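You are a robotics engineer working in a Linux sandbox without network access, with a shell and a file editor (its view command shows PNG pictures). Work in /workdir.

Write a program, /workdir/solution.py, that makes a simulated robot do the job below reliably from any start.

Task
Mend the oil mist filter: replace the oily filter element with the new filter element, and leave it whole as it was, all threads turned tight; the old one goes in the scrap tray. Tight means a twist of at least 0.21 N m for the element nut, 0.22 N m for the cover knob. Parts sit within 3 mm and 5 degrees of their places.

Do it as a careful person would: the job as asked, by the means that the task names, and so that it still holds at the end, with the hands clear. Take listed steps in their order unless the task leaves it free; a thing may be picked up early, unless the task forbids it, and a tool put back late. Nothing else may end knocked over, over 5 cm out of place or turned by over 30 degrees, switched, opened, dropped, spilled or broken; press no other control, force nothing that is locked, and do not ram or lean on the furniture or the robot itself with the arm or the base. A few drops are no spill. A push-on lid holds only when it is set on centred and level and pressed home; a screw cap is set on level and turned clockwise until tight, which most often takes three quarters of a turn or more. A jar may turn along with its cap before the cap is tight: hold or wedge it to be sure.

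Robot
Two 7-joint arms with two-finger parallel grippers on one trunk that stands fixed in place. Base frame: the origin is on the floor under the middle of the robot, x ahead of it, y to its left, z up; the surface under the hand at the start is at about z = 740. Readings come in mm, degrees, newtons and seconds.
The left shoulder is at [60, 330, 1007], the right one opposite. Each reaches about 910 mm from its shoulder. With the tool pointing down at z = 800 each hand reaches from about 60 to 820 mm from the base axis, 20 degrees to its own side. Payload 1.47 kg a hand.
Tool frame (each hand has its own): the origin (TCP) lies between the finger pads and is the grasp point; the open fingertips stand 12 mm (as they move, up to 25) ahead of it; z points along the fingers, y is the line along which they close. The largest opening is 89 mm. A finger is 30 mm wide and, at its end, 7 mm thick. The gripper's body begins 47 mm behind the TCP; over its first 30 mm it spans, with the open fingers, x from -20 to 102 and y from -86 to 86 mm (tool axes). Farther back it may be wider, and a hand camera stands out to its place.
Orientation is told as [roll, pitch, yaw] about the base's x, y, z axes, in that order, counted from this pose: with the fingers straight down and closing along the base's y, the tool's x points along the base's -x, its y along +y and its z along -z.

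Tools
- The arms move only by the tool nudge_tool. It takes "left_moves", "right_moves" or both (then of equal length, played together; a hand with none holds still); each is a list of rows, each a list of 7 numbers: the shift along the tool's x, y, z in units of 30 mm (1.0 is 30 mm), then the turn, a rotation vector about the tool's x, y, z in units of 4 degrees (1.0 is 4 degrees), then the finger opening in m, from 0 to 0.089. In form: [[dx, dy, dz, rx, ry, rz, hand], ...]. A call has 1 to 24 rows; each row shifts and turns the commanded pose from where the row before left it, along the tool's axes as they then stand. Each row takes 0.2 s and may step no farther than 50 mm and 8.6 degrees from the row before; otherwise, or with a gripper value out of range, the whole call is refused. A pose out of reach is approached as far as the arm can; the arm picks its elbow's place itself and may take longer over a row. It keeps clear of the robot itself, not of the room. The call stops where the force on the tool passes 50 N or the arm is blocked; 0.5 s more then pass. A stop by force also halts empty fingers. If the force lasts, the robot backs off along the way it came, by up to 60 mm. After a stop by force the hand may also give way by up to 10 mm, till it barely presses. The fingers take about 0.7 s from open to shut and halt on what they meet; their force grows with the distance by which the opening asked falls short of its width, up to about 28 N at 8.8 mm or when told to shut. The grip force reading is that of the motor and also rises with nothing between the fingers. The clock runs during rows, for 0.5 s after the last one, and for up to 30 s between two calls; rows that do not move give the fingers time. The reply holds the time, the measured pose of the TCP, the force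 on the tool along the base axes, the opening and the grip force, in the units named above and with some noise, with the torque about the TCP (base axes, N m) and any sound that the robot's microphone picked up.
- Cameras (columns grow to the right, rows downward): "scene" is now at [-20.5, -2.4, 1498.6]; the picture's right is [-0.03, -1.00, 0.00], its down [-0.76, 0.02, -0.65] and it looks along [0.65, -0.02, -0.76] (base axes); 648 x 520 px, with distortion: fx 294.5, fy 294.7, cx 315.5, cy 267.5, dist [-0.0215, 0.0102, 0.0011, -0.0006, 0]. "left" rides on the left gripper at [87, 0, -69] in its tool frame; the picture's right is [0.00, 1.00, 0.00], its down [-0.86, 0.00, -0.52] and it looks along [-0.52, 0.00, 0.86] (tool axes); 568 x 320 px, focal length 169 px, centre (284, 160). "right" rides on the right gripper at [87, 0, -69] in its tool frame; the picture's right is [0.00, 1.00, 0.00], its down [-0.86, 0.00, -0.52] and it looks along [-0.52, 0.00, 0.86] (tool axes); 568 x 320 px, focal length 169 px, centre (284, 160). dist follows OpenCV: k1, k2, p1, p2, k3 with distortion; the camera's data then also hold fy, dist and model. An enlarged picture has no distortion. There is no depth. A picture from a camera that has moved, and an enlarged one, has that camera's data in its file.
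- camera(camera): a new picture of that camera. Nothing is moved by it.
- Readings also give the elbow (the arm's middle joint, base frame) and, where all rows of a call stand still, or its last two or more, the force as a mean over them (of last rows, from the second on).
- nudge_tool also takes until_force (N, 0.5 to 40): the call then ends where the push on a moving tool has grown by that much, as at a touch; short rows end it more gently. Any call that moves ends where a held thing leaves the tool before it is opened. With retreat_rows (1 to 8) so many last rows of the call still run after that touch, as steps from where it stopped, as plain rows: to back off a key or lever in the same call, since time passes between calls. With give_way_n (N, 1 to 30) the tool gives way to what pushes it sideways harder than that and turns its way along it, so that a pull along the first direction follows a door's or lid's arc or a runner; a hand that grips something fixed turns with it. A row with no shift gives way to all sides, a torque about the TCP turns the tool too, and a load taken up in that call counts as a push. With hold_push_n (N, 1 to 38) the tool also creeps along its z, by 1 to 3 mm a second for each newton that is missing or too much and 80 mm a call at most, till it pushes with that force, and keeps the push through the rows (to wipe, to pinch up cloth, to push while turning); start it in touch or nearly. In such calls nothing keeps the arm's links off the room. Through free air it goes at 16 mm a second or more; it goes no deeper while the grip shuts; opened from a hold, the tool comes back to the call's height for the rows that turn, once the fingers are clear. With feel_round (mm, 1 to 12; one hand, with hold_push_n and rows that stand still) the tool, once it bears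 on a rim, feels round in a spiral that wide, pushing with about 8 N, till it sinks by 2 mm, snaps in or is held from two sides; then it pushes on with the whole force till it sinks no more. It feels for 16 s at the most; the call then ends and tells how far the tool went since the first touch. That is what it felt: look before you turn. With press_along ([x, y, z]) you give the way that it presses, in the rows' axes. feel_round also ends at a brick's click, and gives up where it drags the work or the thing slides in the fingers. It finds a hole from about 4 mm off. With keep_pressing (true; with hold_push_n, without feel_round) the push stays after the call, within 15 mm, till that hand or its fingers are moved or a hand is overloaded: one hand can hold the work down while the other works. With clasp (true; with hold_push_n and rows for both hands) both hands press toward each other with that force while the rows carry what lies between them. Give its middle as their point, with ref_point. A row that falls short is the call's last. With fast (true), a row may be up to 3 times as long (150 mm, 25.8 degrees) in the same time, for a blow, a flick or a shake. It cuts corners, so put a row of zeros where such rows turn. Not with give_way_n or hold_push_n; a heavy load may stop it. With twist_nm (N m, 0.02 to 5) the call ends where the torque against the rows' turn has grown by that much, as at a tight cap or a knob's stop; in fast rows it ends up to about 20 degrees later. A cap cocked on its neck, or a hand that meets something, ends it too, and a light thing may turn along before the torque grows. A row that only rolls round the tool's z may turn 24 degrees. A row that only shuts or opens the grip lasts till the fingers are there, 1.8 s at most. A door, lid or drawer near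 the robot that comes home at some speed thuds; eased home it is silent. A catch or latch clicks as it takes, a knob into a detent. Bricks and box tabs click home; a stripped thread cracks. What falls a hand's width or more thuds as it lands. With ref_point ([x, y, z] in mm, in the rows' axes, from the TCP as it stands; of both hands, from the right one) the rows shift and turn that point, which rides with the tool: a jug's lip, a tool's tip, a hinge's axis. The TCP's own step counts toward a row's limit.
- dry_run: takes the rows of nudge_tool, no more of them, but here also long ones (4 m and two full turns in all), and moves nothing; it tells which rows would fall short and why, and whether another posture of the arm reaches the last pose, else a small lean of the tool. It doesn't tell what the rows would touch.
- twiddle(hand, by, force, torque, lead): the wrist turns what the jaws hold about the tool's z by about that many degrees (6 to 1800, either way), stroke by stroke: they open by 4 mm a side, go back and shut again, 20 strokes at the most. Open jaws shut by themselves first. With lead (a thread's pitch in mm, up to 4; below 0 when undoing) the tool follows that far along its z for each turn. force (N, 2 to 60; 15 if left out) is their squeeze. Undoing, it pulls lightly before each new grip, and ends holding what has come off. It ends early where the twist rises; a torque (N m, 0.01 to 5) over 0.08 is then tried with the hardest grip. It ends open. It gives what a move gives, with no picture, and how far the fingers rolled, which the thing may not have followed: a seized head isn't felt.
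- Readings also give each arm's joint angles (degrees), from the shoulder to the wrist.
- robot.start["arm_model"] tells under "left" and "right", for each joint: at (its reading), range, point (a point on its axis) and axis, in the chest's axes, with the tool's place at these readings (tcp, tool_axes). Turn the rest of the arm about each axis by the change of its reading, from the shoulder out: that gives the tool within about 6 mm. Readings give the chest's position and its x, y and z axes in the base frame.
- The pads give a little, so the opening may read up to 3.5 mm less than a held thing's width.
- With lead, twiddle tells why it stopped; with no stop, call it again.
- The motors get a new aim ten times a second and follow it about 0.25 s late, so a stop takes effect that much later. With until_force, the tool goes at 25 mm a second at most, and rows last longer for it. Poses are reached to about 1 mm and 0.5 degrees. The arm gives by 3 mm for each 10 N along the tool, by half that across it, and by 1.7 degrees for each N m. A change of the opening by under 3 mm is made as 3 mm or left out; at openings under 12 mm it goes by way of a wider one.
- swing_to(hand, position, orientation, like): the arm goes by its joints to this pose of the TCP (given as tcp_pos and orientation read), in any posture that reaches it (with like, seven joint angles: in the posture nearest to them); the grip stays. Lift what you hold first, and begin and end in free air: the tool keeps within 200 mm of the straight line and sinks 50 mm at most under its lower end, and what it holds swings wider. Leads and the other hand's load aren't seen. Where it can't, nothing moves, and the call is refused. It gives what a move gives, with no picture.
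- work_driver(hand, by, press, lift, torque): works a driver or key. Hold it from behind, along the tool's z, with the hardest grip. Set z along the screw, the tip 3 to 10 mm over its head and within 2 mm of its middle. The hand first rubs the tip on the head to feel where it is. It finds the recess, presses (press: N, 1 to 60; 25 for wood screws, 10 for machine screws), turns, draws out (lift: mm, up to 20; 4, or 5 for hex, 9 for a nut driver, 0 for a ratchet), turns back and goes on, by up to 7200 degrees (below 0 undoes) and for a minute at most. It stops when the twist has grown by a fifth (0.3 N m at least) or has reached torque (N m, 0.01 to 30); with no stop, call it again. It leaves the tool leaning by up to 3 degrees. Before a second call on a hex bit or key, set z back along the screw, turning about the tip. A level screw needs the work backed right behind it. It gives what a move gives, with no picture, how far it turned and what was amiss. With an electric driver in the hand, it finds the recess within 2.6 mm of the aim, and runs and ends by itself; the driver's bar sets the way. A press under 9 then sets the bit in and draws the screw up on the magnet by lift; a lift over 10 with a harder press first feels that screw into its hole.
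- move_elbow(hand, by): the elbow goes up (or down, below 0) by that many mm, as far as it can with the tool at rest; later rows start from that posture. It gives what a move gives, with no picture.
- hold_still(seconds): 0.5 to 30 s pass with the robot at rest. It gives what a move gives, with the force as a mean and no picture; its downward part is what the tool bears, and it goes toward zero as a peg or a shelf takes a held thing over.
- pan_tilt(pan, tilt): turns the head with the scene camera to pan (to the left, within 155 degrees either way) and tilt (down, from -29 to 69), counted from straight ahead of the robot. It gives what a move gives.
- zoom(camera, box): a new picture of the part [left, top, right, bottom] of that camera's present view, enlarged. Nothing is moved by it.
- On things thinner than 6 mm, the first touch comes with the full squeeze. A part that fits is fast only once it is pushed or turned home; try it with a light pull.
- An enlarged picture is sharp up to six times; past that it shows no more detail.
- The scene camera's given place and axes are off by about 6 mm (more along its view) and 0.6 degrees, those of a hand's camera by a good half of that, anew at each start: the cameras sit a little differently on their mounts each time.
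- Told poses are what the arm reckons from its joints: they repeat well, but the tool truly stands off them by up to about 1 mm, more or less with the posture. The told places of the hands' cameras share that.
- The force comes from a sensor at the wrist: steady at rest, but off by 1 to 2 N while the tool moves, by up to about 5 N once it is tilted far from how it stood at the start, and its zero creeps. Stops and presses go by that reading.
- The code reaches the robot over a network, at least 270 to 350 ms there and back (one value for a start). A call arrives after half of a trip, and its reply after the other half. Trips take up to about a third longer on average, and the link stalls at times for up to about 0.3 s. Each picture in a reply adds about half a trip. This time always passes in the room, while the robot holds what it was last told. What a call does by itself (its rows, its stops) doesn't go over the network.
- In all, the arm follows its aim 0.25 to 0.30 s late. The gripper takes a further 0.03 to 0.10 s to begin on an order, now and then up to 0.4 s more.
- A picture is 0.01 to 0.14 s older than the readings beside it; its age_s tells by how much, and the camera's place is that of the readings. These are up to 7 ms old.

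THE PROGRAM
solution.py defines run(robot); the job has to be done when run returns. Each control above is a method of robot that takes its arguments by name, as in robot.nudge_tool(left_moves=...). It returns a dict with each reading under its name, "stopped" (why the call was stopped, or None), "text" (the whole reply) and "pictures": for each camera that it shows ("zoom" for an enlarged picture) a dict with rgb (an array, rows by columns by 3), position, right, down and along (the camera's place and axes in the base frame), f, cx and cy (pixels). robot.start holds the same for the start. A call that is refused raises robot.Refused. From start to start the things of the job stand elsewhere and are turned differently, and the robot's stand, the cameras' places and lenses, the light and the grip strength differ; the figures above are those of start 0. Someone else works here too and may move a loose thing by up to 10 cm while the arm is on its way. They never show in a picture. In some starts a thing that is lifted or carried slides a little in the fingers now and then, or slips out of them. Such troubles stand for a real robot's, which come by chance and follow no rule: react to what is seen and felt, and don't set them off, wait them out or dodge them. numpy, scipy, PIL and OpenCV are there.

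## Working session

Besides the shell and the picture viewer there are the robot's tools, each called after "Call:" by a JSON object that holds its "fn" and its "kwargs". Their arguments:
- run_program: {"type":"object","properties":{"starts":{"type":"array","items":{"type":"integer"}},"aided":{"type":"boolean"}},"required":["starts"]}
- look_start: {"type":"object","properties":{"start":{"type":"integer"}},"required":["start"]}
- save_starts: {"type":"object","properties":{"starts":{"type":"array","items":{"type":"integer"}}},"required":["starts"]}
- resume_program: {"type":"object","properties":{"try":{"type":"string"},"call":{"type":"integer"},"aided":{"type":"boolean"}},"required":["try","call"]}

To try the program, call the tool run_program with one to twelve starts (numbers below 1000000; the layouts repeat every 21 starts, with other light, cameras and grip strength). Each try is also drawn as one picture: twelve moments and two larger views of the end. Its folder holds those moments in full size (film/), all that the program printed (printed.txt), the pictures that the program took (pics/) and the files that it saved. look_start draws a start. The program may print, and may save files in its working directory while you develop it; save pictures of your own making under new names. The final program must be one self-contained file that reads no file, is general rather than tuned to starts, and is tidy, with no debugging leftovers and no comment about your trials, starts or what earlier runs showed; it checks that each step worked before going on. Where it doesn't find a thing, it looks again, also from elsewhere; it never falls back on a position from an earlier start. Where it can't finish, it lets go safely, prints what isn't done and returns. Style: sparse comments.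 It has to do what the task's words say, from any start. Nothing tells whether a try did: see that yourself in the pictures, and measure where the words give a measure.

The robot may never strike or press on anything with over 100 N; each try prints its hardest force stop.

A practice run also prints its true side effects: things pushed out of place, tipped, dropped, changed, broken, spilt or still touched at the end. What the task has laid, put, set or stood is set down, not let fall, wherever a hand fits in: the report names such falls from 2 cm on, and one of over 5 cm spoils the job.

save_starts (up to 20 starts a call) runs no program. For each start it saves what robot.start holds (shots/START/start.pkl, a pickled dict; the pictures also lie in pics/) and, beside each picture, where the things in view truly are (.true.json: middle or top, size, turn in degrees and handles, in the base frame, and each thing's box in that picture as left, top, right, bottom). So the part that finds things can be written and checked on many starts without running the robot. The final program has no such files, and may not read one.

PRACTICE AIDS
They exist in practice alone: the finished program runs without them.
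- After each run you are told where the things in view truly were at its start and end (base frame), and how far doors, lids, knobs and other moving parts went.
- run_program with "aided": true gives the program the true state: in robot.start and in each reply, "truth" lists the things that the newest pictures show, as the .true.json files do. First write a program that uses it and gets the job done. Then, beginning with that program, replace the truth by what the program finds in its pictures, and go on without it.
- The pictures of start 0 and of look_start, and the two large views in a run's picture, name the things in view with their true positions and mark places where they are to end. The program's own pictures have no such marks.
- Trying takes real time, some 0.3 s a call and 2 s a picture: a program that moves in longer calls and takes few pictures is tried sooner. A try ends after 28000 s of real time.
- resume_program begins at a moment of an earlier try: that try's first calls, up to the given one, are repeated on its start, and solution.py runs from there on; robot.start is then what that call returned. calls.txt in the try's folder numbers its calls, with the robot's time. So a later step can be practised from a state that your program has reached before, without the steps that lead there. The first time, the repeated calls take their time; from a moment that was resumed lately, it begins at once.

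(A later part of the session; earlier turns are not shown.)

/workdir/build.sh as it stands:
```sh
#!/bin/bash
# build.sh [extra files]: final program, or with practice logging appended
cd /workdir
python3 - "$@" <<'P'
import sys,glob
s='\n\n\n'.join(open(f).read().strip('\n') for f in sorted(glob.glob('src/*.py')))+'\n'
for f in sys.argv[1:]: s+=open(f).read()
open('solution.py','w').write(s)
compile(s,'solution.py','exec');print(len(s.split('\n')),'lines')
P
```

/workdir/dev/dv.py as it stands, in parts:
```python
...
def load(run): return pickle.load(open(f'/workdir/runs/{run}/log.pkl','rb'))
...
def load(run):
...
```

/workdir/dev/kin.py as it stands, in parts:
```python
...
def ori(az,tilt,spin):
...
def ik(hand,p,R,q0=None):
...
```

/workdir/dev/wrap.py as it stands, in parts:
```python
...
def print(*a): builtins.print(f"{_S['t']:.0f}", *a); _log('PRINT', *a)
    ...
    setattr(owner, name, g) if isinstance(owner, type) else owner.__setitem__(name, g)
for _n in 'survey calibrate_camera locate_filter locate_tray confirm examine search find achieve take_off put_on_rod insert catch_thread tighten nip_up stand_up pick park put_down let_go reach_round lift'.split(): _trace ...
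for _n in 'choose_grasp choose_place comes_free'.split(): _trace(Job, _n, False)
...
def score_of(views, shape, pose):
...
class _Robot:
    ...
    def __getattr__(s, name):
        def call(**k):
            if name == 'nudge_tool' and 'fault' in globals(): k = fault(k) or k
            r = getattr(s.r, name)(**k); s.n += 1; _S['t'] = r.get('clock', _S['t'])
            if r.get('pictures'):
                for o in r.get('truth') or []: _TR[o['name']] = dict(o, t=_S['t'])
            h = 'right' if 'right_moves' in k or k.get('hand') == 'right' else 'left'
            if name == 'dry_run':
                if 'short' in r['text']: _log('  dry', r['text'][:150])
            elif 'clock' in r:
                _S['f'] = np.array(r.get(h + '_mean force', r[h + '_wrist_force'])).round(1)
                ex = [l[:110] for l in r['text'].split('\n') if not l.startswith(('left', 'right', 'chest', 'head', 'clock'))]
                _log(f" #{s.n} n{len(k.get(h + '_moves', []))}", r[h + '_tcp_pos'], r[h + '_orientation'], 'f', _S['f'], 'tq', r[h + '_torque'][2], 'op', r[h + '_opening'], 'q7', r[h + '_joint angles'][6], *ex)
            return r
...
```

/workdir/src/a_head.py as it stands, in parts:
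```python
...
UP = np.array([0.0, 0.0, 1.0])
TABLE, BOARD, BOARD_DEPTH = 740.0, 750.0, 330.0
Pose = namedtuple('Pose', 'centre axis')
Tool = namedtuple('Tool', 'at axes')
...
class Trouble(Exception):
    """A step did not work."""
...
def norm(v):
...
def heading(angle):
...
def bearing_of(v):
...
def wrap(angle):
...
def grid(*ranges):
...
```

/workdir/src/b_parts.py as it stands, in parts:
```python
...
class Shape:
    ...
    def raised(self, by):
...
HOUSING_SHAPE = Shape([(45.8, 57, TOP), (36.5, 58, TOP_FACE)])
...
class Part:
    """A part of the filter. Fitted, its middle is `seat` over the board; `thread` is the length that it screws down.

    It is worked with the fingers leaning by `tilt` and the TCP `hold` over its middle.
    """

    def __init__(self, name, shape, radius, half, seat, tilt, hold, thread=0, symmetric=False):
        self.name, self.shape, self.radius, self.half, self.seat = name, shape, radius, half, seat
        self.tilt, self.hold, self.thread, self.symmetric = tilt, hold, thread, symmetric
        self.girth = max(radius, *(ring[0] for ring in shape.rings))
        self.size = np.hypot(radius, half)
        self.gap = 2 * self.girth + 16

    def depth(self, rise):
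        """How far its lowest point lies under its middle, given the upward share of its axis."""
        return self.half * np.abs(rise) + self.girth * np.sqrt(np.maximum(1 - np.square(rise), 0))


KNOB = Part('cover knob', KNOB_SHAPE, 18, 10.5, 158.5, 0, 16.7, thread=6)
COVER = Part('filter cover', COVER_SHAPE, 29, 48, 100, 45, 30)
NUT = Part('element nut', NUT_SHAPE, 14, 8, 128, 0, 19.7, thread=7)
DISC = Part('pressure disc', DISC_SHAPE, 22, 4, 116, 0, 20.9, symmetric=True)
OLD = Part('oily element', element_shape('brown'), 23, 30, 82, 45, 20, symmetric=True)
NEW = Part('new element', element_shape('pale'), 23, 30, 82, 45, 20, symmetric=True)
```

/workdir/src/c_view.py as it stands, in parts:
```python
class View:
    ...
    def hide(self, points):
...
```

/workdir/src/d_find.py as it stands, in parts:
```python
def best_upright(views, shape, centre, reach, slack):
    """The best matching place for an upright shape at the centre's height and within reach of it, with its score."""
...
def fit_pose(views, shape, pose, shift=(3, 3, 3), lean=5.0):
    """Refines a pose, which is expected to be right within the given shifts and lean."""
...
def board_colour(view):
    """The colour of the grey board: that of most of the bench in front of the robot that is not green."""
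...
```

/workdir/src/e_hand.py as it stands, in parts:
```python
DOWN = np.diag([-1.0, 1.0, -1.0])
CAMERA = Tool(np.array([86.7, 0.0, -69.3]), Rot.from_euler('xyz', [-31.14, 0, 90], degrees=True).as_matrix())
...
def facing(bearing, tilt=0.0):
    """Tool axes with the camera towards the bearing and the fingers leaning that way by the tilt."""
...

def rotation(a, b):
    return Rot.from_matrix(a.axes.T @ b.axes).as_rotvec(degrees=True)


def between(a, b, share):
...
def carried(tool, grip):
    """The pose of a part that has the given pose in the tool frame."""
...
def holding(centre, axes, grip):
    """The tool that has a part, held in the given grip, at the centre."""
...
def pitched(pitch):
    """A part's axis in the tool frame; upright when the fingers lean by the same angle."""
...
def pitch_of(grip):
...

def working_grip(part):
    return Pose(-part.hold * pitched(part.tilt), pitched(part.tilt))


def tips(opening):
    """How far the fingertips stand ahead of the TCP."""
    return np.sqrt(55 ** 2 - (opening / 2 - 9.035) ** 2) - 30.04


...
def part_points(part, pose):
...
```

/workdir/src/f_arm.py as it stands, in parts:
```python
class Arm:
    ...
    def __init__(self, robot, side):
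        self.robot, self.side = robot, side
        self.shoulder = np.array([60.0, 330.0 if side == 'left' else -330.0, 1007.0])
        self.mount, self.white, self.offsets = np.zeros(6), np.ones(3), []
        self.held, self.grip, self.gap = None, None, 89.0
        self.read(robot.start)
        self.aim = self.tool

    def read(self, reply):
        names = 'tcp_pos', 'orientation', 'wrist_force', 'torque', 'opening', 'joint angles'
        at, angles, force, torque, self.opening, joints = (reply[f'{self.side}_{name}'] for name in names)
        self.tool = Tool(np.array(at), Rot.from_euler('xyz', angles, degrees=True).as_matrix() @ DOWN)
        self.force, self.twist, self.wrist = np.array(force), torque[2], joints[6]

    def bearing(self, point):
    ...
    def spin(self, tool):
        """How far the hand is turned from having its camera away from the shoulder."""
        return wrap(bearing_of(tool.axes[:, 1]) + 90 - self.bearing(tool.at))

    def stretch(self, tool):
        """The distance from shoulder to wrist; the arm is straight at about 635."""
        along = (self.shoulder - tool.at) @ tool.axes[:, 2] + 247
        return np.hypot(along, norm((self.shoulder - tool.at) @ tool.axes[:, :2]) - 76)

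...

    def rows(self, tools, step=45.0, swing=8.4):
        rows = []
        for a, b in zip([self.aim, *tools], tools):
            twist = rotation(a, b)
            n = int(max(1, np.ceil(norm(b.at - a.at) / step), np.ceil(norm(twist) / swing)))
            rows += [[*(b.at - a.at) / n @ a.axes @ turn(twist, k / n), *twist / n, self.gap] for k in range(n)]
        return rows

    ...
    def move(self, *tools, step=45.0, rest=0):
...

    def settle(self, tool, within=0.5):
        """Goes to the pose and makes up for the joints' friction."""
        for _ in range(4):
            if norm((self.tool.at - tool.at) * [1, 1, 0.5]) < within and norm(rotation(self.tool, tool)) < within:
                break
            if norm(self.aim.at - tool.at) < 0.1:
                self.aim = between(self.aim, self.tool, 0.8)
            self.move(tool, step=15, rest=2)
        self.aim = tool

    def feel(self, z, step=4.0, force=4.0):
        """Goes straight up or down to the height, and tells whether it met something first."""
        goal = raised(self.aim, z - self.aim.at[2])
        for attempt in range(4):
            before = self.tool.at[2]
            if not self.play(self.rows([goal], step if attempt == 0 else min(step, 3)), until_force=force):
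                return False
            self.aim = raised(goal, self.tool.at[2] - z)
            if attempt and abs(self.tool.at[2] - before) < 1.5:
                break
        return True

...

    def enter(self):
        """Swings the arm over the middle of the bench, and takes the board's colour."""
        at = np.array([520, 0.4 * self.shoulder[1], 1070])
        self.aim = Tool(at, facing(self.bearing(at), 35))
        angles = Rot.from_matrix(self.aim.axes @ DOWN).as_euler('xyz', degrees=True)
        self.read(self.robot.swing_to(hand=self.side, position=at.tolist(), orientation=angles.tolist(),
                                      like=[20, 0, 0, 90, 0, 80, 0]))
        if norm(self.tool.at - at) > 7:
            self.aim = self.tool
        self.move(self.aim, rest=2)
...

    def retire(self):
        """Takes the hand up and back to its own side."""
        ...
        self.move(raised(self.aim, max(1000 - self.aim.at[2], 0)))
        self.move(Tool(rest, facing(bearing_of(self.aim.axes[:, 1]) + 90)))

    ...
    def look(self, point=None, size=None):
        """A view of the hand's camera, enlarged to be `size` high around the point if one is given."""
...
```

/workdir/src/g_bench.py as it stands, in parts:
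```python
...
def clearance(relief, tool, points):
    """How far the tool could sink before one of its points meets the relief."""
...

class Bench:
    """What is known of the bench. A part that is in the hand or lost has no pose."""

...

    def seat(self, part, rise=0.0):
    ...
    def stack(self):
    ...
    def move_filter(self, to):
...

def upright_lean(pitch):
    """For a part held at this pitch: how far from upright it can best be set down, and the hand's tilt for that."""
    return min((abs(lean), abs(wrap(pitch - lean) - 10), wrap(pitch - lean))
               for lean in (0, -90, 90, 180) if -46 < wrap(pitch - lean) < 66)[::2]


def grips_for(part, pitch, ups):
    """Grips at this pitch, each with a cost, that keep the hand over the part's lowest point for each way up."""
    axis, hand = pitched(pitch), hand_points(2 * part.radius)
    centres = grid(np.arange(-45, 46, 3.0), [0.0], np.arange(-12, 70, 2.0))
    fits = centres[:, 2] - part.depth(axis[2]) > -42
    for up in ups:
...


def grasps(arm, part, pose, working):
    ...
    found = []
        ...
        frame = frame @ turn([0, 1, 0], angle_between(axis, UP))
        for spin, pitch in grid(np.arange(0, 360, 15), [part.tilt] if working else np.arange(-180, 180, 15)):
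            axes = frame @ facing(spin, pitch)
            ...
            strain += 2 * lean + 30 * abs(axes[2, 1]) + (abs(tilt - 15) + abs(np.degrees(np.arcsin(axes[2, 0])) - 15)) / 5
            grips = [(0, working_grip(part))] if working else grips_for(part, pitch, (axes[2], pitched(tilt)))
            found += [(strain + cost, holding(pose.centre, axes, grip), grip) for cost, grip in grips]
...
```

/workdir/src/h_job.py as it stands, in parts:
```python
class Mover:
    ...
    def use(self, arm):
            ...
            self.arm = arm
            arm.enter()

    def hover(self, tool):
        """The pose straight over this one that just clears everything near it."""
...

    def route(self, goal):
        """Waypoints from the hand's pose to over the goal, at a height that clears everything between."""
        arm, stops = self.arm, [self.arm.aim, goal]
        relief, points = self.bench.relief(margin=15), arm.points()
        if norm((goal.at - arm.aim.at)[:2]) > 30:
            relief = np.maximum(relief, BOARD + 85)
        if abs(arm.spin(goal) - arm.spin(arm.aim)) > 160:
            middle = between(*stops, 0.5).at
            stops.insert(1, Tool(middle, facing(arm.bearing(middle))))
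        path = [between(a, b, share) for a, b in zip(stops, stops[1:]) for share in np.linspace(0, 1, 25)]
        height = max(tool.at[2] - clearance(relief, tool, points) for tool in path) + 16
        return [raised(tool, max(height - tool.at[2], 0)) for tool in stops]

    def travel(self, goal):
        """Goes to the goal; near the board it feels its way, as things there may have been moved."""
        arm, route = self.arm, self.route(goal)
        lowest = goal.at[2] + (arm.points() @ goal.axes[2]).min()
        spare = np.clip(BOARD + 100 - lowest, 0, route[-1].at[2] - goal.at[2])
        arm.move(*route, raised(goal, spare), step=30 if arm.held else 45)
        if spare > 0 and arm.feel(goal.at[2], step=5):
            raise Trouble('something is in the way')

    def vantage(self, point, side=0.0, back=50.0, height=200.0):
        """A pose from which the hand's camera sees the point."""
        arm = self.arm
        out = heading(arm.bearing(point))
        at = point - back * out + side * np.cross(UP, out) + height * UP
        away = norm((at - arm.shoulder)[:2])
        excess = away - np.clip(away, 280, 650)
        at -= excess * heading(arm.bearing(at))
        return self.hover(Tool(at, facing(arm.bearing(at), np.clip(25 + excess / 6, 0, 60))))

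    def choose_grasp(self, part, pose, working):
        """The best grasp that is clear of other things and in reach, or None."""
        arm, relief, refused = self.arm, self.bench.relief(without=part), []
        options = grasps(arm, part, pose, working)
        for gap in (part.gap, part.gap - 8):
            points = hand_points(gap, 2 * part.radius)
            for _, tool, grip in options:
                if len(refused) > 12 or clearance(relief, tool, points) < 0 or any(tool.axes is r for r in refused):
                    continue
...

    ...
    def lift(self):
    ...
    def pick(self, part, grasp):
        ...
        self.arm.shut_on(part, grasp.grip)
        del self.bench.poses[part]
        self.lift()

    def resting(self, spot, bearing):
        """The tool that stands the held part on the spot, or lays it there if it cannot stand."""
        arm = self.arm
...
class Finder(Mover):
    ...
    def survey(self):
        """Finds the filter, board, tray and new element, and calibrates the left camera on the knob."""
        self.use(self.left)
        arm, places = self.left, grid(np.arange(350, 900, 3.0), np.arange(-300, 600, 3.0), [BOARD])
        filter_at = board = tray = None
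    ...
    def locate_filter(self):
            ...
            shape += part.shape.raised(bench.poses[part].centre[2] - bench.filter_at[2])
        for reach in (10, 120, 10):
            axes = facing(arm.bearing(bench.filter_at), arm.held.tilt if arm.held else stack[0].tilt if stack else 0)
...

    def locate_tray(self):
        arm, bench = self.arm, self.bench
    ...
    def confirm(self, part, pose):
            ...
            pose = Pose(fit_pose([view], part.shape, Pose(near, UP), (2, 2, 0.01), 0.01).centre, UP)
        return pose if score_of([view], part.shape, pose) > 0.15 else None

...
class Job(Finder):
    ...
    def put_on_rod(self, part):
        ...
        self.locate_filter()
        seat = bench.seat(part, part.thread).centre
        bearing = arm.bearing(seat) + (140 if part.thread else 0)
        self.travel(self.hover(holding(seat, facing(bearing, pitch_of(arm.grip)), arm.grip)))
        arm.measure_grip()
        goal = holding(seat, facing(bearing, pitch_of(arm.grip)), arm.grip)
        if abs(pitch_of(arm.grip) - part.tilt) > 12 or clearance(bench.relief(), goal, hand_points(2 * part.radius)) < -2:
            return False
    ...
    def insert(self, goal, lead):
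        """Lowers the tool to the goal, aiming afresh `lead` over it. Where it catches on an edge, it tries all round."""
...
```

```bash
cd /workdir && cat > dev/k3.py <<'EOF'
exec(open('dev/kin.py').read().split("if __name__")[0])
np.set_printoptions(precision=1,suppress=True,linewidth=200)
rng=np.random.default_rng(0);rows=[]
for _ in range(150):
    d=rng.uniform(300,860);z=rng.uniform(770,1080);t=rng.uniform(-30,66)
    q,e=ik('left',np.array([60+d,330,z]),ori(0,t,180),[0,20,0,110,0,60-1.7*t,0])
    if e<1 and abs(q[2])<5 and abs(q[4])<5:
        s,c=np.sin(np.radians(t)),np.cos(np.radians(t))
        W=np.array([d-247*s-76*c,z-1007+247*c-76*s]);r=np.hypot(*W)
        g=np.degrees(np.arccos(np.clip((351**2+r*r-298**2)/(2*351*r),-1,1)))
        rows.append((d,z,t,r,q[3],q[5],np.degrees(np.arctan2(W[1],W[0]))-g+90-t-q[5]))
    s=pickle.load(open('/workdir/shots/0/start.pkl','rb'))
rows=np.array(rows);rows=rows[np.argsort(rows[:,3])];print(rows[::8]);print(rows[:,6].mean(),rows[:,6].std())
EOF
sed -i 's/s,c=np.sin/sn,c=np.sin/; s/247\*s-76\*c/247*sn-76*c/; s/76\*s\]/76*sn]/; /s=pickle/d' dev/k3.py; python3 dev/k3.py
```

```text
[[ 341.2  791.8   53.4  161.7  175.6  -86.7   12.6]
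 [ 333.3  888.    11.3  236.8  161.1   36.3   12.7]
 [ 538.1  962.3   65.5  282.1  152.2  -45.4   12.7]
 [ 557.8  927.3   45.8  329.9  142.5  -13.7   12.7]
 [ 305.6  883.2  -22.5  355.7  137.1   71.9   12.7]
 [ 531.2 1023.6   30.1  391.8  129.2   29.6   12.7]
 [ 521.5 1052.2   23.9  426.1  121.3   43.9   12.7]
 [ 665.5  854.9   37.5  454.9  114.3   -1.3   12.7]
 [ 724.5  929.    59.2  473.7  109.5  -22.8   12.7]
 [ 619.6  799.1    7.6  512.4   98.9   38.4   12.7]
 [ 789.2  916.4   57.6  540.4   90.4  -13.3   12.7]
 [ 780.1  780.4   40.   569.6   80.3    2.4   12.7]
 [ 719.   796.9   10.9  598.    68.8   47.2   12.7]
 [ 845.4  926.1   42.3  625.    54.2   25.2   12.7]]
12.693705393849397 0.03397921373016261
```

```bash
cd /workdir && cp -r src /tmp/src_011 && cat > dev/ed.py <<'EOF'
def sub(p,a,b):
    p='/workdir/src/'+p+'.py';s=open(p).read();assert s.count(a)==1,(p,a,s.count(a));open(p,'w').write(s.replace(a,b))
def cut(p,a,b,new):
    p='/workdir/src/'+p+'.py';s=open(p).read();i=s.index(a);j=s.index(b,i) if b else len(s);open(p,'w').write(s[:i]+new+s[j:])
EOF
python3 - <<'EOF'
exec(open('/workdir/dev/ed.py').read())
sub('b_parts',"29, 48, 100, 45, 30)","29, 48, 100, 20, 30)")
sub('b_parts',"'brown'), 23, 30, 82, 45, 20,","'brown'), 23, 30, 82, 30, 29,")
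sub('b_parts',"'pale'), 23, 30, 82, 45, 20,","'pale'), 23, 30, 82, 20, 31,")
sub('b_parts',"It is worked with the fingers leaning by `tilt` and the TCP `hold` over its middle.","It is worked with the TCP `hold` over its middle and the fingers upright, or leaning by at least `tilt`.")
cut('e_hand','def working_grip','def tips','''def working_grip(part, pitch=0):
    return Pose(-part.hold * pitched(pitch), pitched(pitch))


''')
cut('f_arm','    def stretch(self','    def rows(self','''    def posture(self, tool):
        """The distance from shoulder to wrist, and the wrist's bend in the arm's plane and across it."""
        out, fingers = heading(self.bearing(tool.at)), tool.axes[:, 2]
        tilt = np.arctan2(fingers @ out, -fingers[2])
        wrist = tool.at - self.shoulder - 247 * fingers - 76 * (np.cos(tilt) * out + np.sin(tilt) * UP)
        stretch = norm(wrist)
        forearm = np.arctan2(wrist[2], wrist @ out) - np.arccos(min((351 ** 2 + stretch ** 2 - 298 ** 2) / 702 / stretch, 1))
        return stretch, np.degrees(forearm - tilt) + 77.3, np.degrees(np.arcsin(fingers @ np.cross(UP, out)))

    def strain(self, tool):
        """A cost for poses near the ends of the arm's range, or with a straight wrist at or just over them."""
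        spin, (stretch, bend, skew) = abs(self.spin(tool)), self.posture(tool)
        if spin > 160 or not 230 < stretch < 640:
            return np.inf
        straight = max(18 - np.hypot(max(bend, -bend - 20, 0), skew), 0)
        return spin / 15 + max(stretch - 595, 300 - stretch, 0) / 3 + straight

''')
sub('f_arm',"self.force, self.twist, self.wrist = np.array(force), torque[2], joints[6]","self.force, self.twist, self.wrist = np.array(force), torque[2], joints[6]\n        self.wound = abs(joints[4]) > 120 or joints[5] < 5")
sub('f_arm',"""        self.mount, self.white, self.offsets""","""        at = np.array([520, 0.4 * self.shoulder[1], 1070])
        self.home = Tool(at, facing(self.bearing(at), 35))
        self.mount, self.white, self.offsets""")
cut('f_arm','    def settle(self','    def feel(self','''    def settle(self, tool, within=0.5):
        """Goes to the pose and makes up for the joints' friction."""
        for _ in range(4):
            miss = norm((self.tool.at - tool.at) * [1, 1, 0.5])
            if miss < within and norm(rotation(self.tool, tool)) < within:
                break
            if norm(self.aim.at - tool.at) < 0.1 and miss < 4:
                self.aim = between(self.aim, self.tool, 0.8)
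            self.move(tool, step=15, rest=2)
        if norm(self.tool.at - tool.at) > 3.5:
            raise Trouble('the hand does not come to rest where it should')
        self.aim = tool

''')
cut('f_arm','    def enter(self','    def retire','''    def swing_home(self):
        """Swings the arm over the middle of the bench, with its wrist unwound."""
        angles = Rot.from_matrix(self.home.axes @ DOWN).as_euler('xyz', degrees=True)
        self.read(self.robot.swing_to(hand=self.side, position=self.home.at.tolist(), orientation=angles.tolist(),
                                      like=[20, -10, 0, 120, 0, 40, 0]))
        self.aim = self.home if norm(self.tool.at - self.home.at) < 7 else self.tool
        self.move(self.aim, rest=2)

''')
cut('g_bench','def upright_lean','def grips_for','''def upright_lean(pitch):
    """For a part held at this pitch: how far from upright it can best come to rest, and the hand's tilt for that."""
    lean, _, tilt = min((abs(lean), abs(wrap(pitch - lean) - 10), wrap(pitch - lean))
                        for lean in (0, -90, 90, 180) if -55 < wrap(pitch - lean) < 80)
    return lean, np.clip(tilt, -45, 66)


''')
sub('g_bench',"centres = grid(np.arange(-45, 46, 3.0), [0.0], np.arange(-12, 70, 2.0))","span = np.arange(-13, 14) * part.size / 14\n    centres = grid(span, [0.0], span + 20)")
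sub('g_bench',"""        for spin, pitch in grid(np.arange(0, 360, 15), [part.tilt] if working else np.arange(-180, 180, 15)):""",
"""        pitches = np.arange(-180, 180, 15) if not working else np.arange(part.tilt, 51, 10) if part.tilt else [0]
        for spin, pitch in grid(np.arange(0, 360, 15), pitches):""")
sub('g_bench',"[(0, working_grip(part))]","[(0, working_grip(part, pitch))]")
sub('g_bench','''class Bench:''','''def taut(heights):
    """The indices at which a string drawn over the heights touches them."""
    corners = [0]
    while corners[-1] < len(heights) - 1:
        gains = heights[corners[-1] + 1:] - heights[corners[-1]]
        steps = np.arange(1, len(gains) + 1)
        corners.append(corners[-1] + steps[np.argmax((gains - 1) / steps + steps * 1e-6)])
    return corners


class Bench:''')
sub('h_job',"            arm.enter()\n","            arm.swing_home()\n            arm.white = board_colour(arm.look())\n")
cut('h_job','    def route(self','    def choose_grasp','''    def route(self, goal):
        """Waypoints from the hand's pose to over the goal, at heights that clear everything between."""
        arm, stops, route = self.arm, [self.arm.aim, goal], []
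        relief, points = self.bench.relief(margin=15), arm.points()
        if norm((goal.at - arm.aim.at)[:2]) > 30:
            relief = np.maximum(relief, BOARD + 85)
        if abs(arm.spin(goal) - arm.spin(arm.aim)) > 160:
            middle = between(*stops, 0.5).at
            stops.insert(1, Tool(middle, facing(arm.bearing(middle))))
        for a, b in zip(stops, stops[1:]):
            path = [between(a, b, share) for share in np.linspace(0, 1, 33)]
            needs = [tool.at[2] + max(16 - clearance(relief, tool, points), 0) for tool in path]
            heights = np.array([max(needs[max(k - 4, 0):k + 5]) for k in range(0, 33, 4)])
            route += [raised(path[4 * k], heights[k] - path[4 * k].at[2]) for k in taut(heights)]
        return route

    def travel(self, goal):
        """Goes to the goal; near the board it feels its way, as things there may have been moved."""
        arm, route = self.arm, self.route(goal)
        lowest = goal.at[2] + (arm.points() @ goal.axes[2]).min()
        spare = np.clip(BOARD + 100 - lowest, 0, route[-1].at[2] - goal.at[2])
        arm.move(*route, raised(goal, spare), step=30 if arm.held else 45)
        if spare > 1 and arm.feel(goal.at[2], step=5):
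            raise Trouble('something is in the way')

    def unwind(self):
        """Gives the arm its usual posture again after its wrist has gone through straight."""
        if self.arm.wound:
            self.travel(self.arm.home)
            self.arm.swing_home()

    def vantage(self, point, side=0.0, back=50.0, height=200.0):
        """A pose from which the hand's camera sees the point."""
        arm = self.arm
        out = heading(arm.bearing(point))
        at = point - back * out + side * np.cross(UP, out) + height * UP
        away = norm((at - arm.shoulder)[:2])
        at += (np.clip(away, 300, 720) - away) * heading(arm.bearing(at))
        return self.hover(Tool(at, facing(arm.bearing(at), 25)))

    def easy_bearing(self, at, tilt):
        """The bearing at which the arm best works at this point with this tilt."""
        arm = self.arm
        return min(arm.bearing(at) + np.arange(-60, 61, 15), key=lambda bearing: (
            arm.strain(Tool(at, facing(bearing, tilt))) + abs(wrap(bearing - facing_of(arm.aim))) / 40))

''')
sub('e_hand','def rotation(a, b):','''def facing_of(tool):
    return bearing_of(tool.axes[:, 1]) + 90


def rotation(a, b):''')
sub('f_arm',"wrap(bearing_of(tool.axes[:, 1]) + 90 - self.bearing(tool.at))","wrap(facing_of(tool) - self.bearing(tool.at))")
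sub('f_arm',"facing(bearing_of(self.aim.axes[:, 1]) + 90)","facing(facing_of(self.aim))")
sub('h_job',"""        del self.bench.poses[part]
        self.lift()

    def resting""","""        del self.bench.poses[part]
        self.lift()
        self.unwind()

    def resting""")
cut('h_job','        for reach in (10, 120, 10):','    def locate_tray','''        tilt = pitch_of(arm.grip) if arm.held else stack[0].tilt if stack else 0
        for reach, enough in ((10, 0.33), (120, 0.14), (10, 0.22)):
            bearing = self.easy_bearing(bench.filter_at + 115 * UP, tilt)
            over, out = self.hover(Tool(bench.filter_at, facing(bearing, tilt))), heading(bearing)
            back = max(over.axes @ CAMERA.at @ out - 10, 70 if arm.held else 0)
            self.travel(Tool(over.at - back * out, over.axes))
            view = arm.look(bench.filter_at + 90 * UP, 100 + 2 * reach)
            if arm.held:
                view.hide(part_points(arm.held, carried(arm.tool, arm.grip)))
            near = best_upright([view], shape, bench.filter_at, reach, 1 + reach / 60)[0]
            pose = fit_pose([view], shape, Pose(near, UP), (2, 2, 0.01), 0.01)
            if score_of([view], HOUSING_SHAPE, pose) > enough:
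                bench.move_filter(pose.centre)
                if reach == 10:
                    return view
        raise Trouble('the housing cannot be made out')

''')
sub('h_job',"return pose if score_of([view], part.shape, pose) > 0.15 else None","return pose if score_of([view], part.shape, pose) > 0.22 else None")
sub('h_job',"        self.use(self.left)\n        pose = self.bench.poses.get(part)","        self.unwind()\n        self.use(self.left)\n        pose = self.bench.poses.get(part)")
sub('h_job',"""        seat = bench.seat(part, part.thread).centre
        bearing = arm.bearing(seat) + (140 if part.thread else 0)
        self.travel(self.hover(holding(seat, facing(bearing, pitch_of(arm.grip)), arm.grip)))""","""        seat, pitch = bench.seat(part, part.thread).centre, pitch_of(arm.grip)
        bearing = arm.bearing(seat) + 140 if part.thread else self.easy_bearing(seat + part.hold * UP, pitch)
        self.travel(self.hover(holding(seat, facing(bearing, pitch), arm.grip)))""")
sub('h_job',"abs(pitch_of(arm.grip) - part.tilt) > 12","abs(pitch_of(arm.grip) - pitch) > 12")
EOF
sed -i "s/'q7', r\[h + '_joint angles'\]\[6\]/'q', np.round(r[h + '_joint angles'][2:]).astype(int).tolist()/; s/let_go reach_round lift'/let_go reach_round lift unwind'/" dev/wrap.py
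./build.sh dev/wrap.py; grep -n "hand_points\|def points" src/*.py
```

```text
1539 lines
src/e_hand.py:65:def hand_points(*openings):
src/f_arm.py:125:    def points(self):
src/f_arm.py:127:        hand = hand_points(round(self.opening), round(self.gap or self.opening))
src/g_bench.py:116:    axis, hand = pitched(pitch), hand_points(2 * part.radius)
src/h_job.py:70:            points = hand_points(gap, 2 * part.radius)
src/h_job.py:110:        points = np.vstack([arm.points(), hand_points(min(arm.held.gap, 89))])
src/h_job.py:438:        if abs(pitch_of(arm.grip) - pitch) > 12 or clearance(bench.relief(), goal, hand_points(2 * part.radius)) < -2:
```

```bash
cd /workdir && ls && wc -l src/*.py && cat build.sh && cat src/a_head.py src/b_parts.py src/c_view.py
```

```text
build.sh
dev
mont.py
pics
runs
shots
solution.py
src
start0
tab.py
   69 src/a_head.py
   93 src/b_parts.py
  171 src/c_view.py
  182 src/d_find.py
   82 src/e_hand.py
  183 src/f_arm.py
  149 src/g_bench.py
  526 src/h_job.py
 1455 total
#!/bin/bash
# build.sh [extra files]: final program, or with practice logging appended
cd /workdir
python3 - "$@" <<'P'
import sys,glob
s='\n\n\n'.join(open(f).read().strip('\n') for f in sorted(glob.glob('src/*.py')))+'\n'
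for f in sys.argv[1:]: s+=open(f).read()
open('solution.py','w').write(s)
compile(s,'solution.py','exec');print(len(s.split('\n')),'lines')
P
"""Replaces the element of the oil mist filter. Lengths are in mm, angles in degrees, poses in the base frame."""
from collections import namedtuple
from functools import cache, cached_property

import cv2
import numpy as np
from scipy.optimize import least_squares
from scipy.spatial.transform import Rotation as Rot

UP = np.array([0.0, 0.0, 1.0])
TABLE, BOARD, BOARD_DEPTH = 740.0, 750.0, 330.0

Pose = namedtuple('Pose', 'centre axis')
Tool = namedtuple('Tool', 'at axes')
Grasp = namedtuple('Grasp', 'tool grip gap')


class Trouble(Exception):
    """A step did not work."""


class Slipped(Trouble):
    """The hand has lost what it held."""


class Lost(Trouble):
    """A part is nowhere to be seen."""


def norm(v):
    return np.linalg.norm(v, axis=-1)


def unit(v):
    return v / (norm(v)[..., None] + 1e-9)


def turn(axis, angle):
    return Rot.from_rotvec(np.multiply(axis, angle), degrees=True).as_matrix()


def angle_between(a, b):
    return np.degrees(np.arccos(np.clip(a @ b, -1, 1)))


def turn_onto(a, b):
    return turn(unit(np.cross(a, b)), angle_between(a, b))


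def heading(angle):
    angle = np.radians(angle)
    return np.stack([np.cos(angle), np.sin(angle), np.zeros_like(angle)], -1)


def bearing_of(v):
    return np.degrees(np.arctan2(v[..., 1], v[..., 0]))


def wrap(angle):
    return (angle + 180) % 360 - 180


def grid(*ranges):
    return np.stack(np.meshgrid(*ranges, indexing='ij'), -1).reshape(-1, len(ranges))


BENCH = grid(np.arange(200.0, 1000, 2.5), np.arange(-500.0, 800, 2.5), [0.0]).reshape(320, 520, 3)


# The elevations of the eye from which a circle on a turned part can be seen.
TOP, FOOT, SIDE, ANY = (-90, 180), (-180, 90), (-65, 65), (-180, 180)
TOP_FACE, FOOT_FACE, BOSS = (25, 155), (-155, -25), (-180, 22)

# Bounds of log brightness, log red/green and log blue/green, all against the grey board.
COLOURS = {
    'black': ((-9, -0.42), (-0.15, 0.13), (-0.13, 0.11)),
    'blue': ((-9, 9), (-9, -0.12), (0.2, 9)),
    'brass': ((-9, 9), (-0.08, 0.32), (-9, -0.22)),
    'brown': ((-9, 0), (0.25, 0.7), (-9, -0.22)),
    'pale': ((-0.5, 9), (-0.12, 0.13), (-0.2, 0.08)),
    'red': ((-9, 9), (0.4, 9), (-0.25, 0.4)),
    'green': ((-9, 9), (-9, -0.1), (-9, 0.05)),
    'grey': ((-1.2, 0.5), (-0.11, 0.11), (-0.11, 0.11)),
}


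class Shape:
    """A turned shape: its circular edges, straight walls and painted circles, with heights counted from its middle."""

    def __init__(self, rings, walls=(), paint=()):
        self.rings, self.walls, self.paint = list(rings), list(walls), list(paint)

    def marks(self, step):
        """Rows of radius, height, bearing, lowest and highest eye, side of a wall (or 0) and colour (or -1)."""
        rows = []
        for r, h, seen, *colour in self.rings + self.paint:
            n = max(6, int(2 * np.pi * r / step / (2 if colour else 1)))
            shade = list(COLOURS).index(colour[0]) if colour else -1
            rows += [(r, h, (k + 0.5) * 2 * np.pi / n, *np.radians(seen), 0, shade) for k in range(n)]
        for r, low, high in self.walls:
            n = max(1, round((high - low) / step))
            rows += [(r, low + (k + 0.5) * (high - low) / n, 0, -4, 4, side, -1) for k in range(n) for side in (-1, 1)]
        return np.array(rows, np.float32).T

    def raised(self, by):
        return Shape([(r, h + by, seen) for r, h, seen in self.rings], [(r, a + by, b + by) for r, a, b in self.walls],
                     [(r, h + by, seen, colour) for r, h, seen, colour in self.paint])

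    def __add__(self, other):
        return Shape(self.rings + other.rings, self.walls + other.walls, self.paint + other.paint)


def element_shape(pleats):
    return Shape([(22.6, 30, TOP), (22.6, -30, FOOT), (9.7, 30, TOP_FACE), (9.7, -30, FOOT_FACE), (21.5, 26, SIDE),
                  (21.5, -26, SIDE), (10, -30, (91, 107)), (10, 30, (-107, -91))], [(22.5, -30, 30)],
                 [(17, 30, TOP_FACE, 'black'), (17, -30, FOOT_FACE, 'black'),
                  (21, 12, SIDE, pleats), (21, 0, SIDE, pleats), (21, -12, SIDE, pleats)])


KNOB_SHAPE = Shape([(16.4, 10.4, (-60, 65)), (16.4, 10.4, (120, 180)), (17.6, 8.5, (85, 120)), (17.2, -6, FOOT),
                    (8.3, -10.5, BOSS), (3.6, -10.5, FOOT_FACE)], [(17.6, -6, 9)],
                   [(11, 10.5, TOP_FACE, 'black'), (13, -6.5, FOOT_FACE, 'black'), (17, 2, SIDE, 'black')])
NUT_SHAPE = Shape([(13.6, 8, TOP), (4.7, 8, TOP_FACE), (13.6, -4, FOOT), (7.5, -8, BOSS), (4.7, -8, FOOT_FACE)],
                  [(13.8, -4, 8)], [(9, 8, TOP_FACE, 'brass'), (11, -4, FOOT_FACE, 'brass'), (13.5, 2, SIDE, 'brass')])
DISC_SHAPE = Shape([(21.3, 3.7, TOP), (5.8, 3.7, TOP_FACE), (21.5, -3.7, FOOT), (5.8, -3.7, FOOT_FACE)], [(22, -4, 4)],
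                   [(14, 4, TOP_FACE, 'blue'), (14, -4, FOOT_FACE, 'blue'), (22, 0, SIDE, 'blue')])
COVER_SHAPE = Shape([(28.7, 45.5, ANY), (26, 45.5, (70, 125)), (3.7, 48, (70, 110)), (34, -48, FOOT), (33.5, -44, TOP),
                     (26, -48, FOOT_FACE), (26, -48, (91, 115)), (29.8, -48, (91, 115))], [(29, -42, 46)])
HOUSING_SHAPE = Shape([(45.8, 57, TOP), (36.5, 58, TOP_FACE)])
ROD_SHAPE = Shape([(2.6, 157, TOP)], [(3, 138, 156)])
FILTER_SHAPE = HOUSING_SHAPE + KNOB_SHAPE.raised(158.5) + Shape([(21.5, 120, TOP)], [(29, 60, 146)], [(19, 120, ANY, 'blue')])
ROD_TOP, PITCH, STROKE = 157.0, 1.0, 300
LEAD = PITCH * STROKE / 360
TIGHT = 0.235


class Part:
    """A part of the filter. Fitted, its middle is `seat` over the board; `thread` is the length that it screws down.

    It is worked with the TCP `hold` over its middle and the fingers upright, or leaning by at least `tilt`.
    """

    def __init__(self, name, shape, radius, half, seat, tilt, hold, thread=0, symmetric=False):
        self.name, self.shape, self.radius, self.half, self.seat = name, shape, radius, half, seat
        self.tilt, self.hold, self.thread, self.symmetric = tilt, hold, thread, symmetric
        self.girth = max(radius, *(ring[0] for ring in shape.rings))
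        self.size = np.hypot(radius, half)
        self.gap = 2 * self.girth + 16

    def depth(self, rise):
        """How far its lowest point lies under its middle, given the upward share of its axis."""
        return self.half * np.abs(rise) + self.girth * np.sqrt(np.maximum(1 - np.square(rise), 0))


KNOB = Part('cover knob', KNOB_SHAPE, 18, 10.5, 158.5, 0, 16.7, thread=6)
COVER = Part('filter cover', COVER_SHAPE, 29, 48, 100, 20, 30)
NUT = Part('element nut', NUT_SHAPE, 14, 8, 128, 0, 19.7, thread=7)
DISC = Part('pressure disc', DISC_SHAPE, 22, 4, 116, 0, 20.9, symmetric=True)
OLD = Part('oily element', element_shape('brown'), 23, 30, 82, 30, 29, symmetric=True)
NEW = Part('new element', element_shape('pale'), 23, 30, 82, 20, 31, symmetric=True)


class View:
    """A picture with its camera. The mount is the camera's error of place and aim; the white is the board's colour."""

    def __init__(self, picture, mount, white):
        self.rgb = np.asarray(picture['rgb'], np.float32)
        self.told_at = np.array(picture['position'], float)
        self.told_axes = Rot.from_matrix(np.array([picture[k] for k in ('right', 'down', 'along')]).T).as_matrix()
        self.f, self.mid = picture['f'], np.array([picture['cx'], picture['cy']], float)
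        self.white = white
        self.blind = np.zeros(self.rgb.shape[:2], np.uint8)
        self.cues = {}
        self.correct(mount)

    def correct(self, mount):
        self.at = self.told_at + self.told_axes @ mount[:3]
        self.axes = self.told_axes @ turn(mount[3:], 1)

    def project(self, points):
        v = (points - self.at) @ self.axes
        return v[..., :2] / np.maximum(v[..., 2:], 1.0) * self.f + self.mid - 0.5

    def ground(self, uv, z):
        uv = (np.asarray(uv, float) + 0.5 - self.mid) / self.f
        ray = np.concatenate([uv, np.ones(uv.shape[:-1] + (1,))], -1) @ self.axes.T
        return self.at + ray * (z - self.at[2]) / np.minimum(ray[..., 2:], -1e-3)

    def scale(self, point):
        return self.f / max((point - self.at) @ self.axes[:, 2], 20.0)

    def hide(self, points):
        hull = cv2.convexHull(np.clip(self.project(points), -9999, 9999).astype(np.int32))
        cv2.fillConvexPoly(self.blind, hull, 1)

    def pixels(self, uv):
        """The row and column of each place, and whether the picture shows the room there."""
        height, width = self.blind.shape
        col = np.clip(uv[..., 0] + 0.5, 0, width - 1).astype(np.int32)
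        row = np.clip(uv[..., 1] + 0.5, 0, height - 1).astype(np.int32)
        return row, col, (col > 1) & (row > 1) & (col < width - 2) & (row < height - 2) & (self.blind[row, col] == 0)

    @cached_property
    def smooth(self):
        return cv2.GaussianBlur(self.rgb, (0, 0), 1.0)

    def sample(self, uv):
        uv = uv.astype(np.float32)
        return cv2.remap(self.smooth, uv[..., 0], uv[..., 1], cv2.INTER_LINEAR, borderMode=cv2.BORDER_REPLICATE)

    @cached_property
    def colours(self):
        r, g, b = np.log((self.smooth + 4) / (self.white + 4)).transpose(2, 0, 1)
        features = ((r + g + b) / 3, 0.25), (r - g, 0.1), (b - g, 0.1)
        return {name: np.prod([np.clip(0.5 + np.minimum(x - low, high - x) / soft, 0, 1)
                               for (x, soft), (low, high) in zip(features, bounds)], 0).astype(np.float32)
                for name, bounds in COLOURS.items()}

    def cue_maps(self, slack):
        """Edge evidence in eight directions, spread over the slack (pixels) and less in clutter; then the colours."""
        slack = int(np.clip(round(slack), 1, 12))
        if slack not in self.cues:
            shade = np.log(cv2.GaussianBlur(self.rgb, (0, 0), 0.6 + 0.12 * slack) + 25)
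            gx, gy = cv2.Sobel(shade, -1, 1, 0), cv2.Sobel(shade, -1, 0, 1)
            slope = np.array([norm(gx * np.sin(a) - gy * np.cos(a)) for a in np.arange(8) * np.pi / 8], np.float32)
            edges = np.maximum(slope - np.roll(slope, 4, 0), 0) ** 2
            edges /= edges + (2.5 * np.median(slope[:, ::4, ::4]) + 0.02) ** 2
            edges *= (slope.max(0) / (cv2.dilate(slope.max(0), np.ones((3, 3))) + 1e-6)) ** 3
            pad = cv2.getStructuringElement(cv2.MORPH_ELLIPSE, (slack + 1 | 1,) * 2)
            edges = np.array([cv2.GaussianBlur(cv2.dilate(e, pad), (0, 0), 0.4 + 0.25 * slack) for e in edges])
            clutter = cv2.GaussianBlur(edges.mean(0), (0, 0), 6 + 3 * slack)
            self.cues[slack] = np.concatenate([edges - clutter, list(self.colours.values())])
        return self.cues[slack]


def outline(marks, centres, axes, eye):
    """For each pose: the points of the marks, their tangents, and whether they show to the eye."""
    r, h, bearing, low, high, side, _ = marks
    to_eye = (eye - centres).astype(np.float32)
    axes = axes.astype(np.float32)
    above = (to_eye * axes).sum(-1, keepdims=True)
    radial = to_eye - above * axes + np.float32([1e-3, 2e-3, 3e-3])
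    away = norm(radial)[:, None]
    frame = np.stack([unit(radial), np.cross(axes, unit(radial)), axes], 1)
    wall = side != 0
    bearing = bearing + side * np.arccos(np.minimum(r / away, 1))
    c, s = np.cos(bearing), np.sin(bearing)
    elevation = np.arctan2(above - h, away * c - r)
    shows = (elevation >= low) & (elevation <= high) & (~wall | (away > 1.2 * r))
    points = np.stack([r * c, r * s, h + 0 * c], -1) @ frame + centres[:, None].astype(np.float32)
    return points, np.stack([-s * ~wall, c * ~wall, wall + 0 * c], -1) @ frame, shows


def match(views, shape, centres, axes, slack, step=8.0):
    """How well the pictures bear out the shape in each pose, from 0 to 1; edges may be off by the slack."""
    marks = shape.marks(step)
    colour = marks[6].astype(np.int32)
    kinds = (colour[:, None] == np.unique(colour)).astype(np.float32)
    found, sought = np.zeros((2, len(centres), kinds.shape[1]))
    for view in views:
        scale = view.scale(np.median(centres, 0))
        maps = view.cue_maps(2 * slack * scale)
        for k in range(0, len(centres), 2000):
            batch = slice(k, k + 2000)
            points, tangents, shows = outline(marks, centres[batch], axes[batch], view.at)
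            uv = view.project(points)
            run = view.project(points + tangents) - uv
            direction = np.round(np.arctan2(run[..., 1], run[..., 0]) * (8 / np.pi)).astype(np.int32) % 8
            row, col, in_view = view.pixels(uv)
            weight = shows * np.where(colour < 0, norm(run) / scale, 1) * np.where(in_view, 1, 0.25)
            found[batch] += (maps[np.where(colour < 0, direction, 8 + colour), row, col] * in_view * weight) @ kinds
            sought[batch] += weight @ kinds
    paint = (found[:, 1:] + 1.6) / (sought[:, 1:] + 2)
    return found[:, 0] / (sought[:, 0] + 1e-6) * np.prod(0.25 + 0.75 * paint, 1)


def find_edges(view, uv, normal, reach):
    """Along each normal, the offset (pixels) of the likeliest edge within reach, and its strength from 0 to 1."""
    steps = np.arange(-np.ceil(reach) - 2, np.ceil(reach) + 2.1, 0.5)
    along = np.stack([-normal[:, 1], normal[:, 0]], -1)
    line = uv[:, None] + normal[:, None] * steps[None, :, None]
    shade = sum(view.sample(line + k * along[:, None]) for k in (-2.0, 0.0, 2.0)) / 3
    slope = norm(shade[:, 4:] - shade[:, :-4])
    steps = steps[2:-2]
    strength = slope / (slope + 3.0 + 0.02 * shade.mean((1, 2))[:, None])
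    peak = np.zeros_like(slope, bool)
    peak[:, 1:-1] = (slope[:, 1:-1] >= slope[:, :-2]) & (slope[:, 1:-1] > slope[:, 2:])
    best = np.argmax(peak * (0.02 * np.log1p(slope) + strength) * np.exp(-0.35 * (steps / reach) ** 2), 1)
    best = np.clip(best, 1, len(steps) - 2)
    row = np.arange(len(uv))
    a, b, c = slope[row, best - 1], slope[row, best], slope[row, best + 1]
    shift = np.clip(0.25 * (a - c) / np.minimum(a - 2 * b + c, -1e-6), -0.5, 0.5)
    return steps[best] + shift, strength[row, best] * peak[row, best]


def fit_edges(views, shape, place, start, spread, reaches=(2.5, 1.8, 1.2, 0.8), usual=0.0):
    """Fits the numbers that place() makes a pose of, near their usual values, so that the outline lies on edges."""
    marks = shape.marks(1.5)
    marks = marks[:, marks[6] < 0]
    x = np.array(start, float)
    for reach in reaches:
        centre, axis = place(x)
        found = []
        for view in views:
            points, tangents, shows = (a[0] for a in outline(marks, centre[None], axis[None], view.at))
            uv, scale = view.project(points), view.scale(centre)
            run = view.project(points + 0.2 * tangents) - uv
            keep = shows & view.pixels(uv)[2]
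            if keep.sum() > 10:
                uv, run = uv[keep], run[keep]
                normal = unit(run[:, ::-1] * [1, -1])
                shift, strength = find_edges(view, uv, normal, max(reach * scale, 1.5))
                weight = strength ** 2 * np.minimum(norm(run) * 5 / scale, 1)
                soft = np.full(len(uv), np.hypot(0.15 + 0.2 * reach, 0.6 / scale))
                found.append((view, points[keep] - centre, uv + normal * shift[:, None], normal / scale, weight, soft))
        if not found:
            break
        weight, soft = (np.concatenate([f[k] for f in found]) for k in (4, 5))

        def misses(y):
            c, a = place(y)
            lean = turn_onto(axis, a)
            return np.concatenate([((v.project(c + off @ lean.T) - uv) * n).sum(1) for v, off, uv, n, *_ in found])

        prior = 8.0 / np.square(spread)
        for _ in range(4):
            miss = misses(x)
            slope = np.array([misses(x + d) - miss for d in 0.05 * np.eye(len(x))]) / 0.05
            pull = slope * weight / (1 + (miss / soft) ** 2) ** 2 / soft ** 2
            x = x - np.linalg.solve(pull @ slope.T + np.diag(prior), pull @ miss + prior * (x - usual))
    return x
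```

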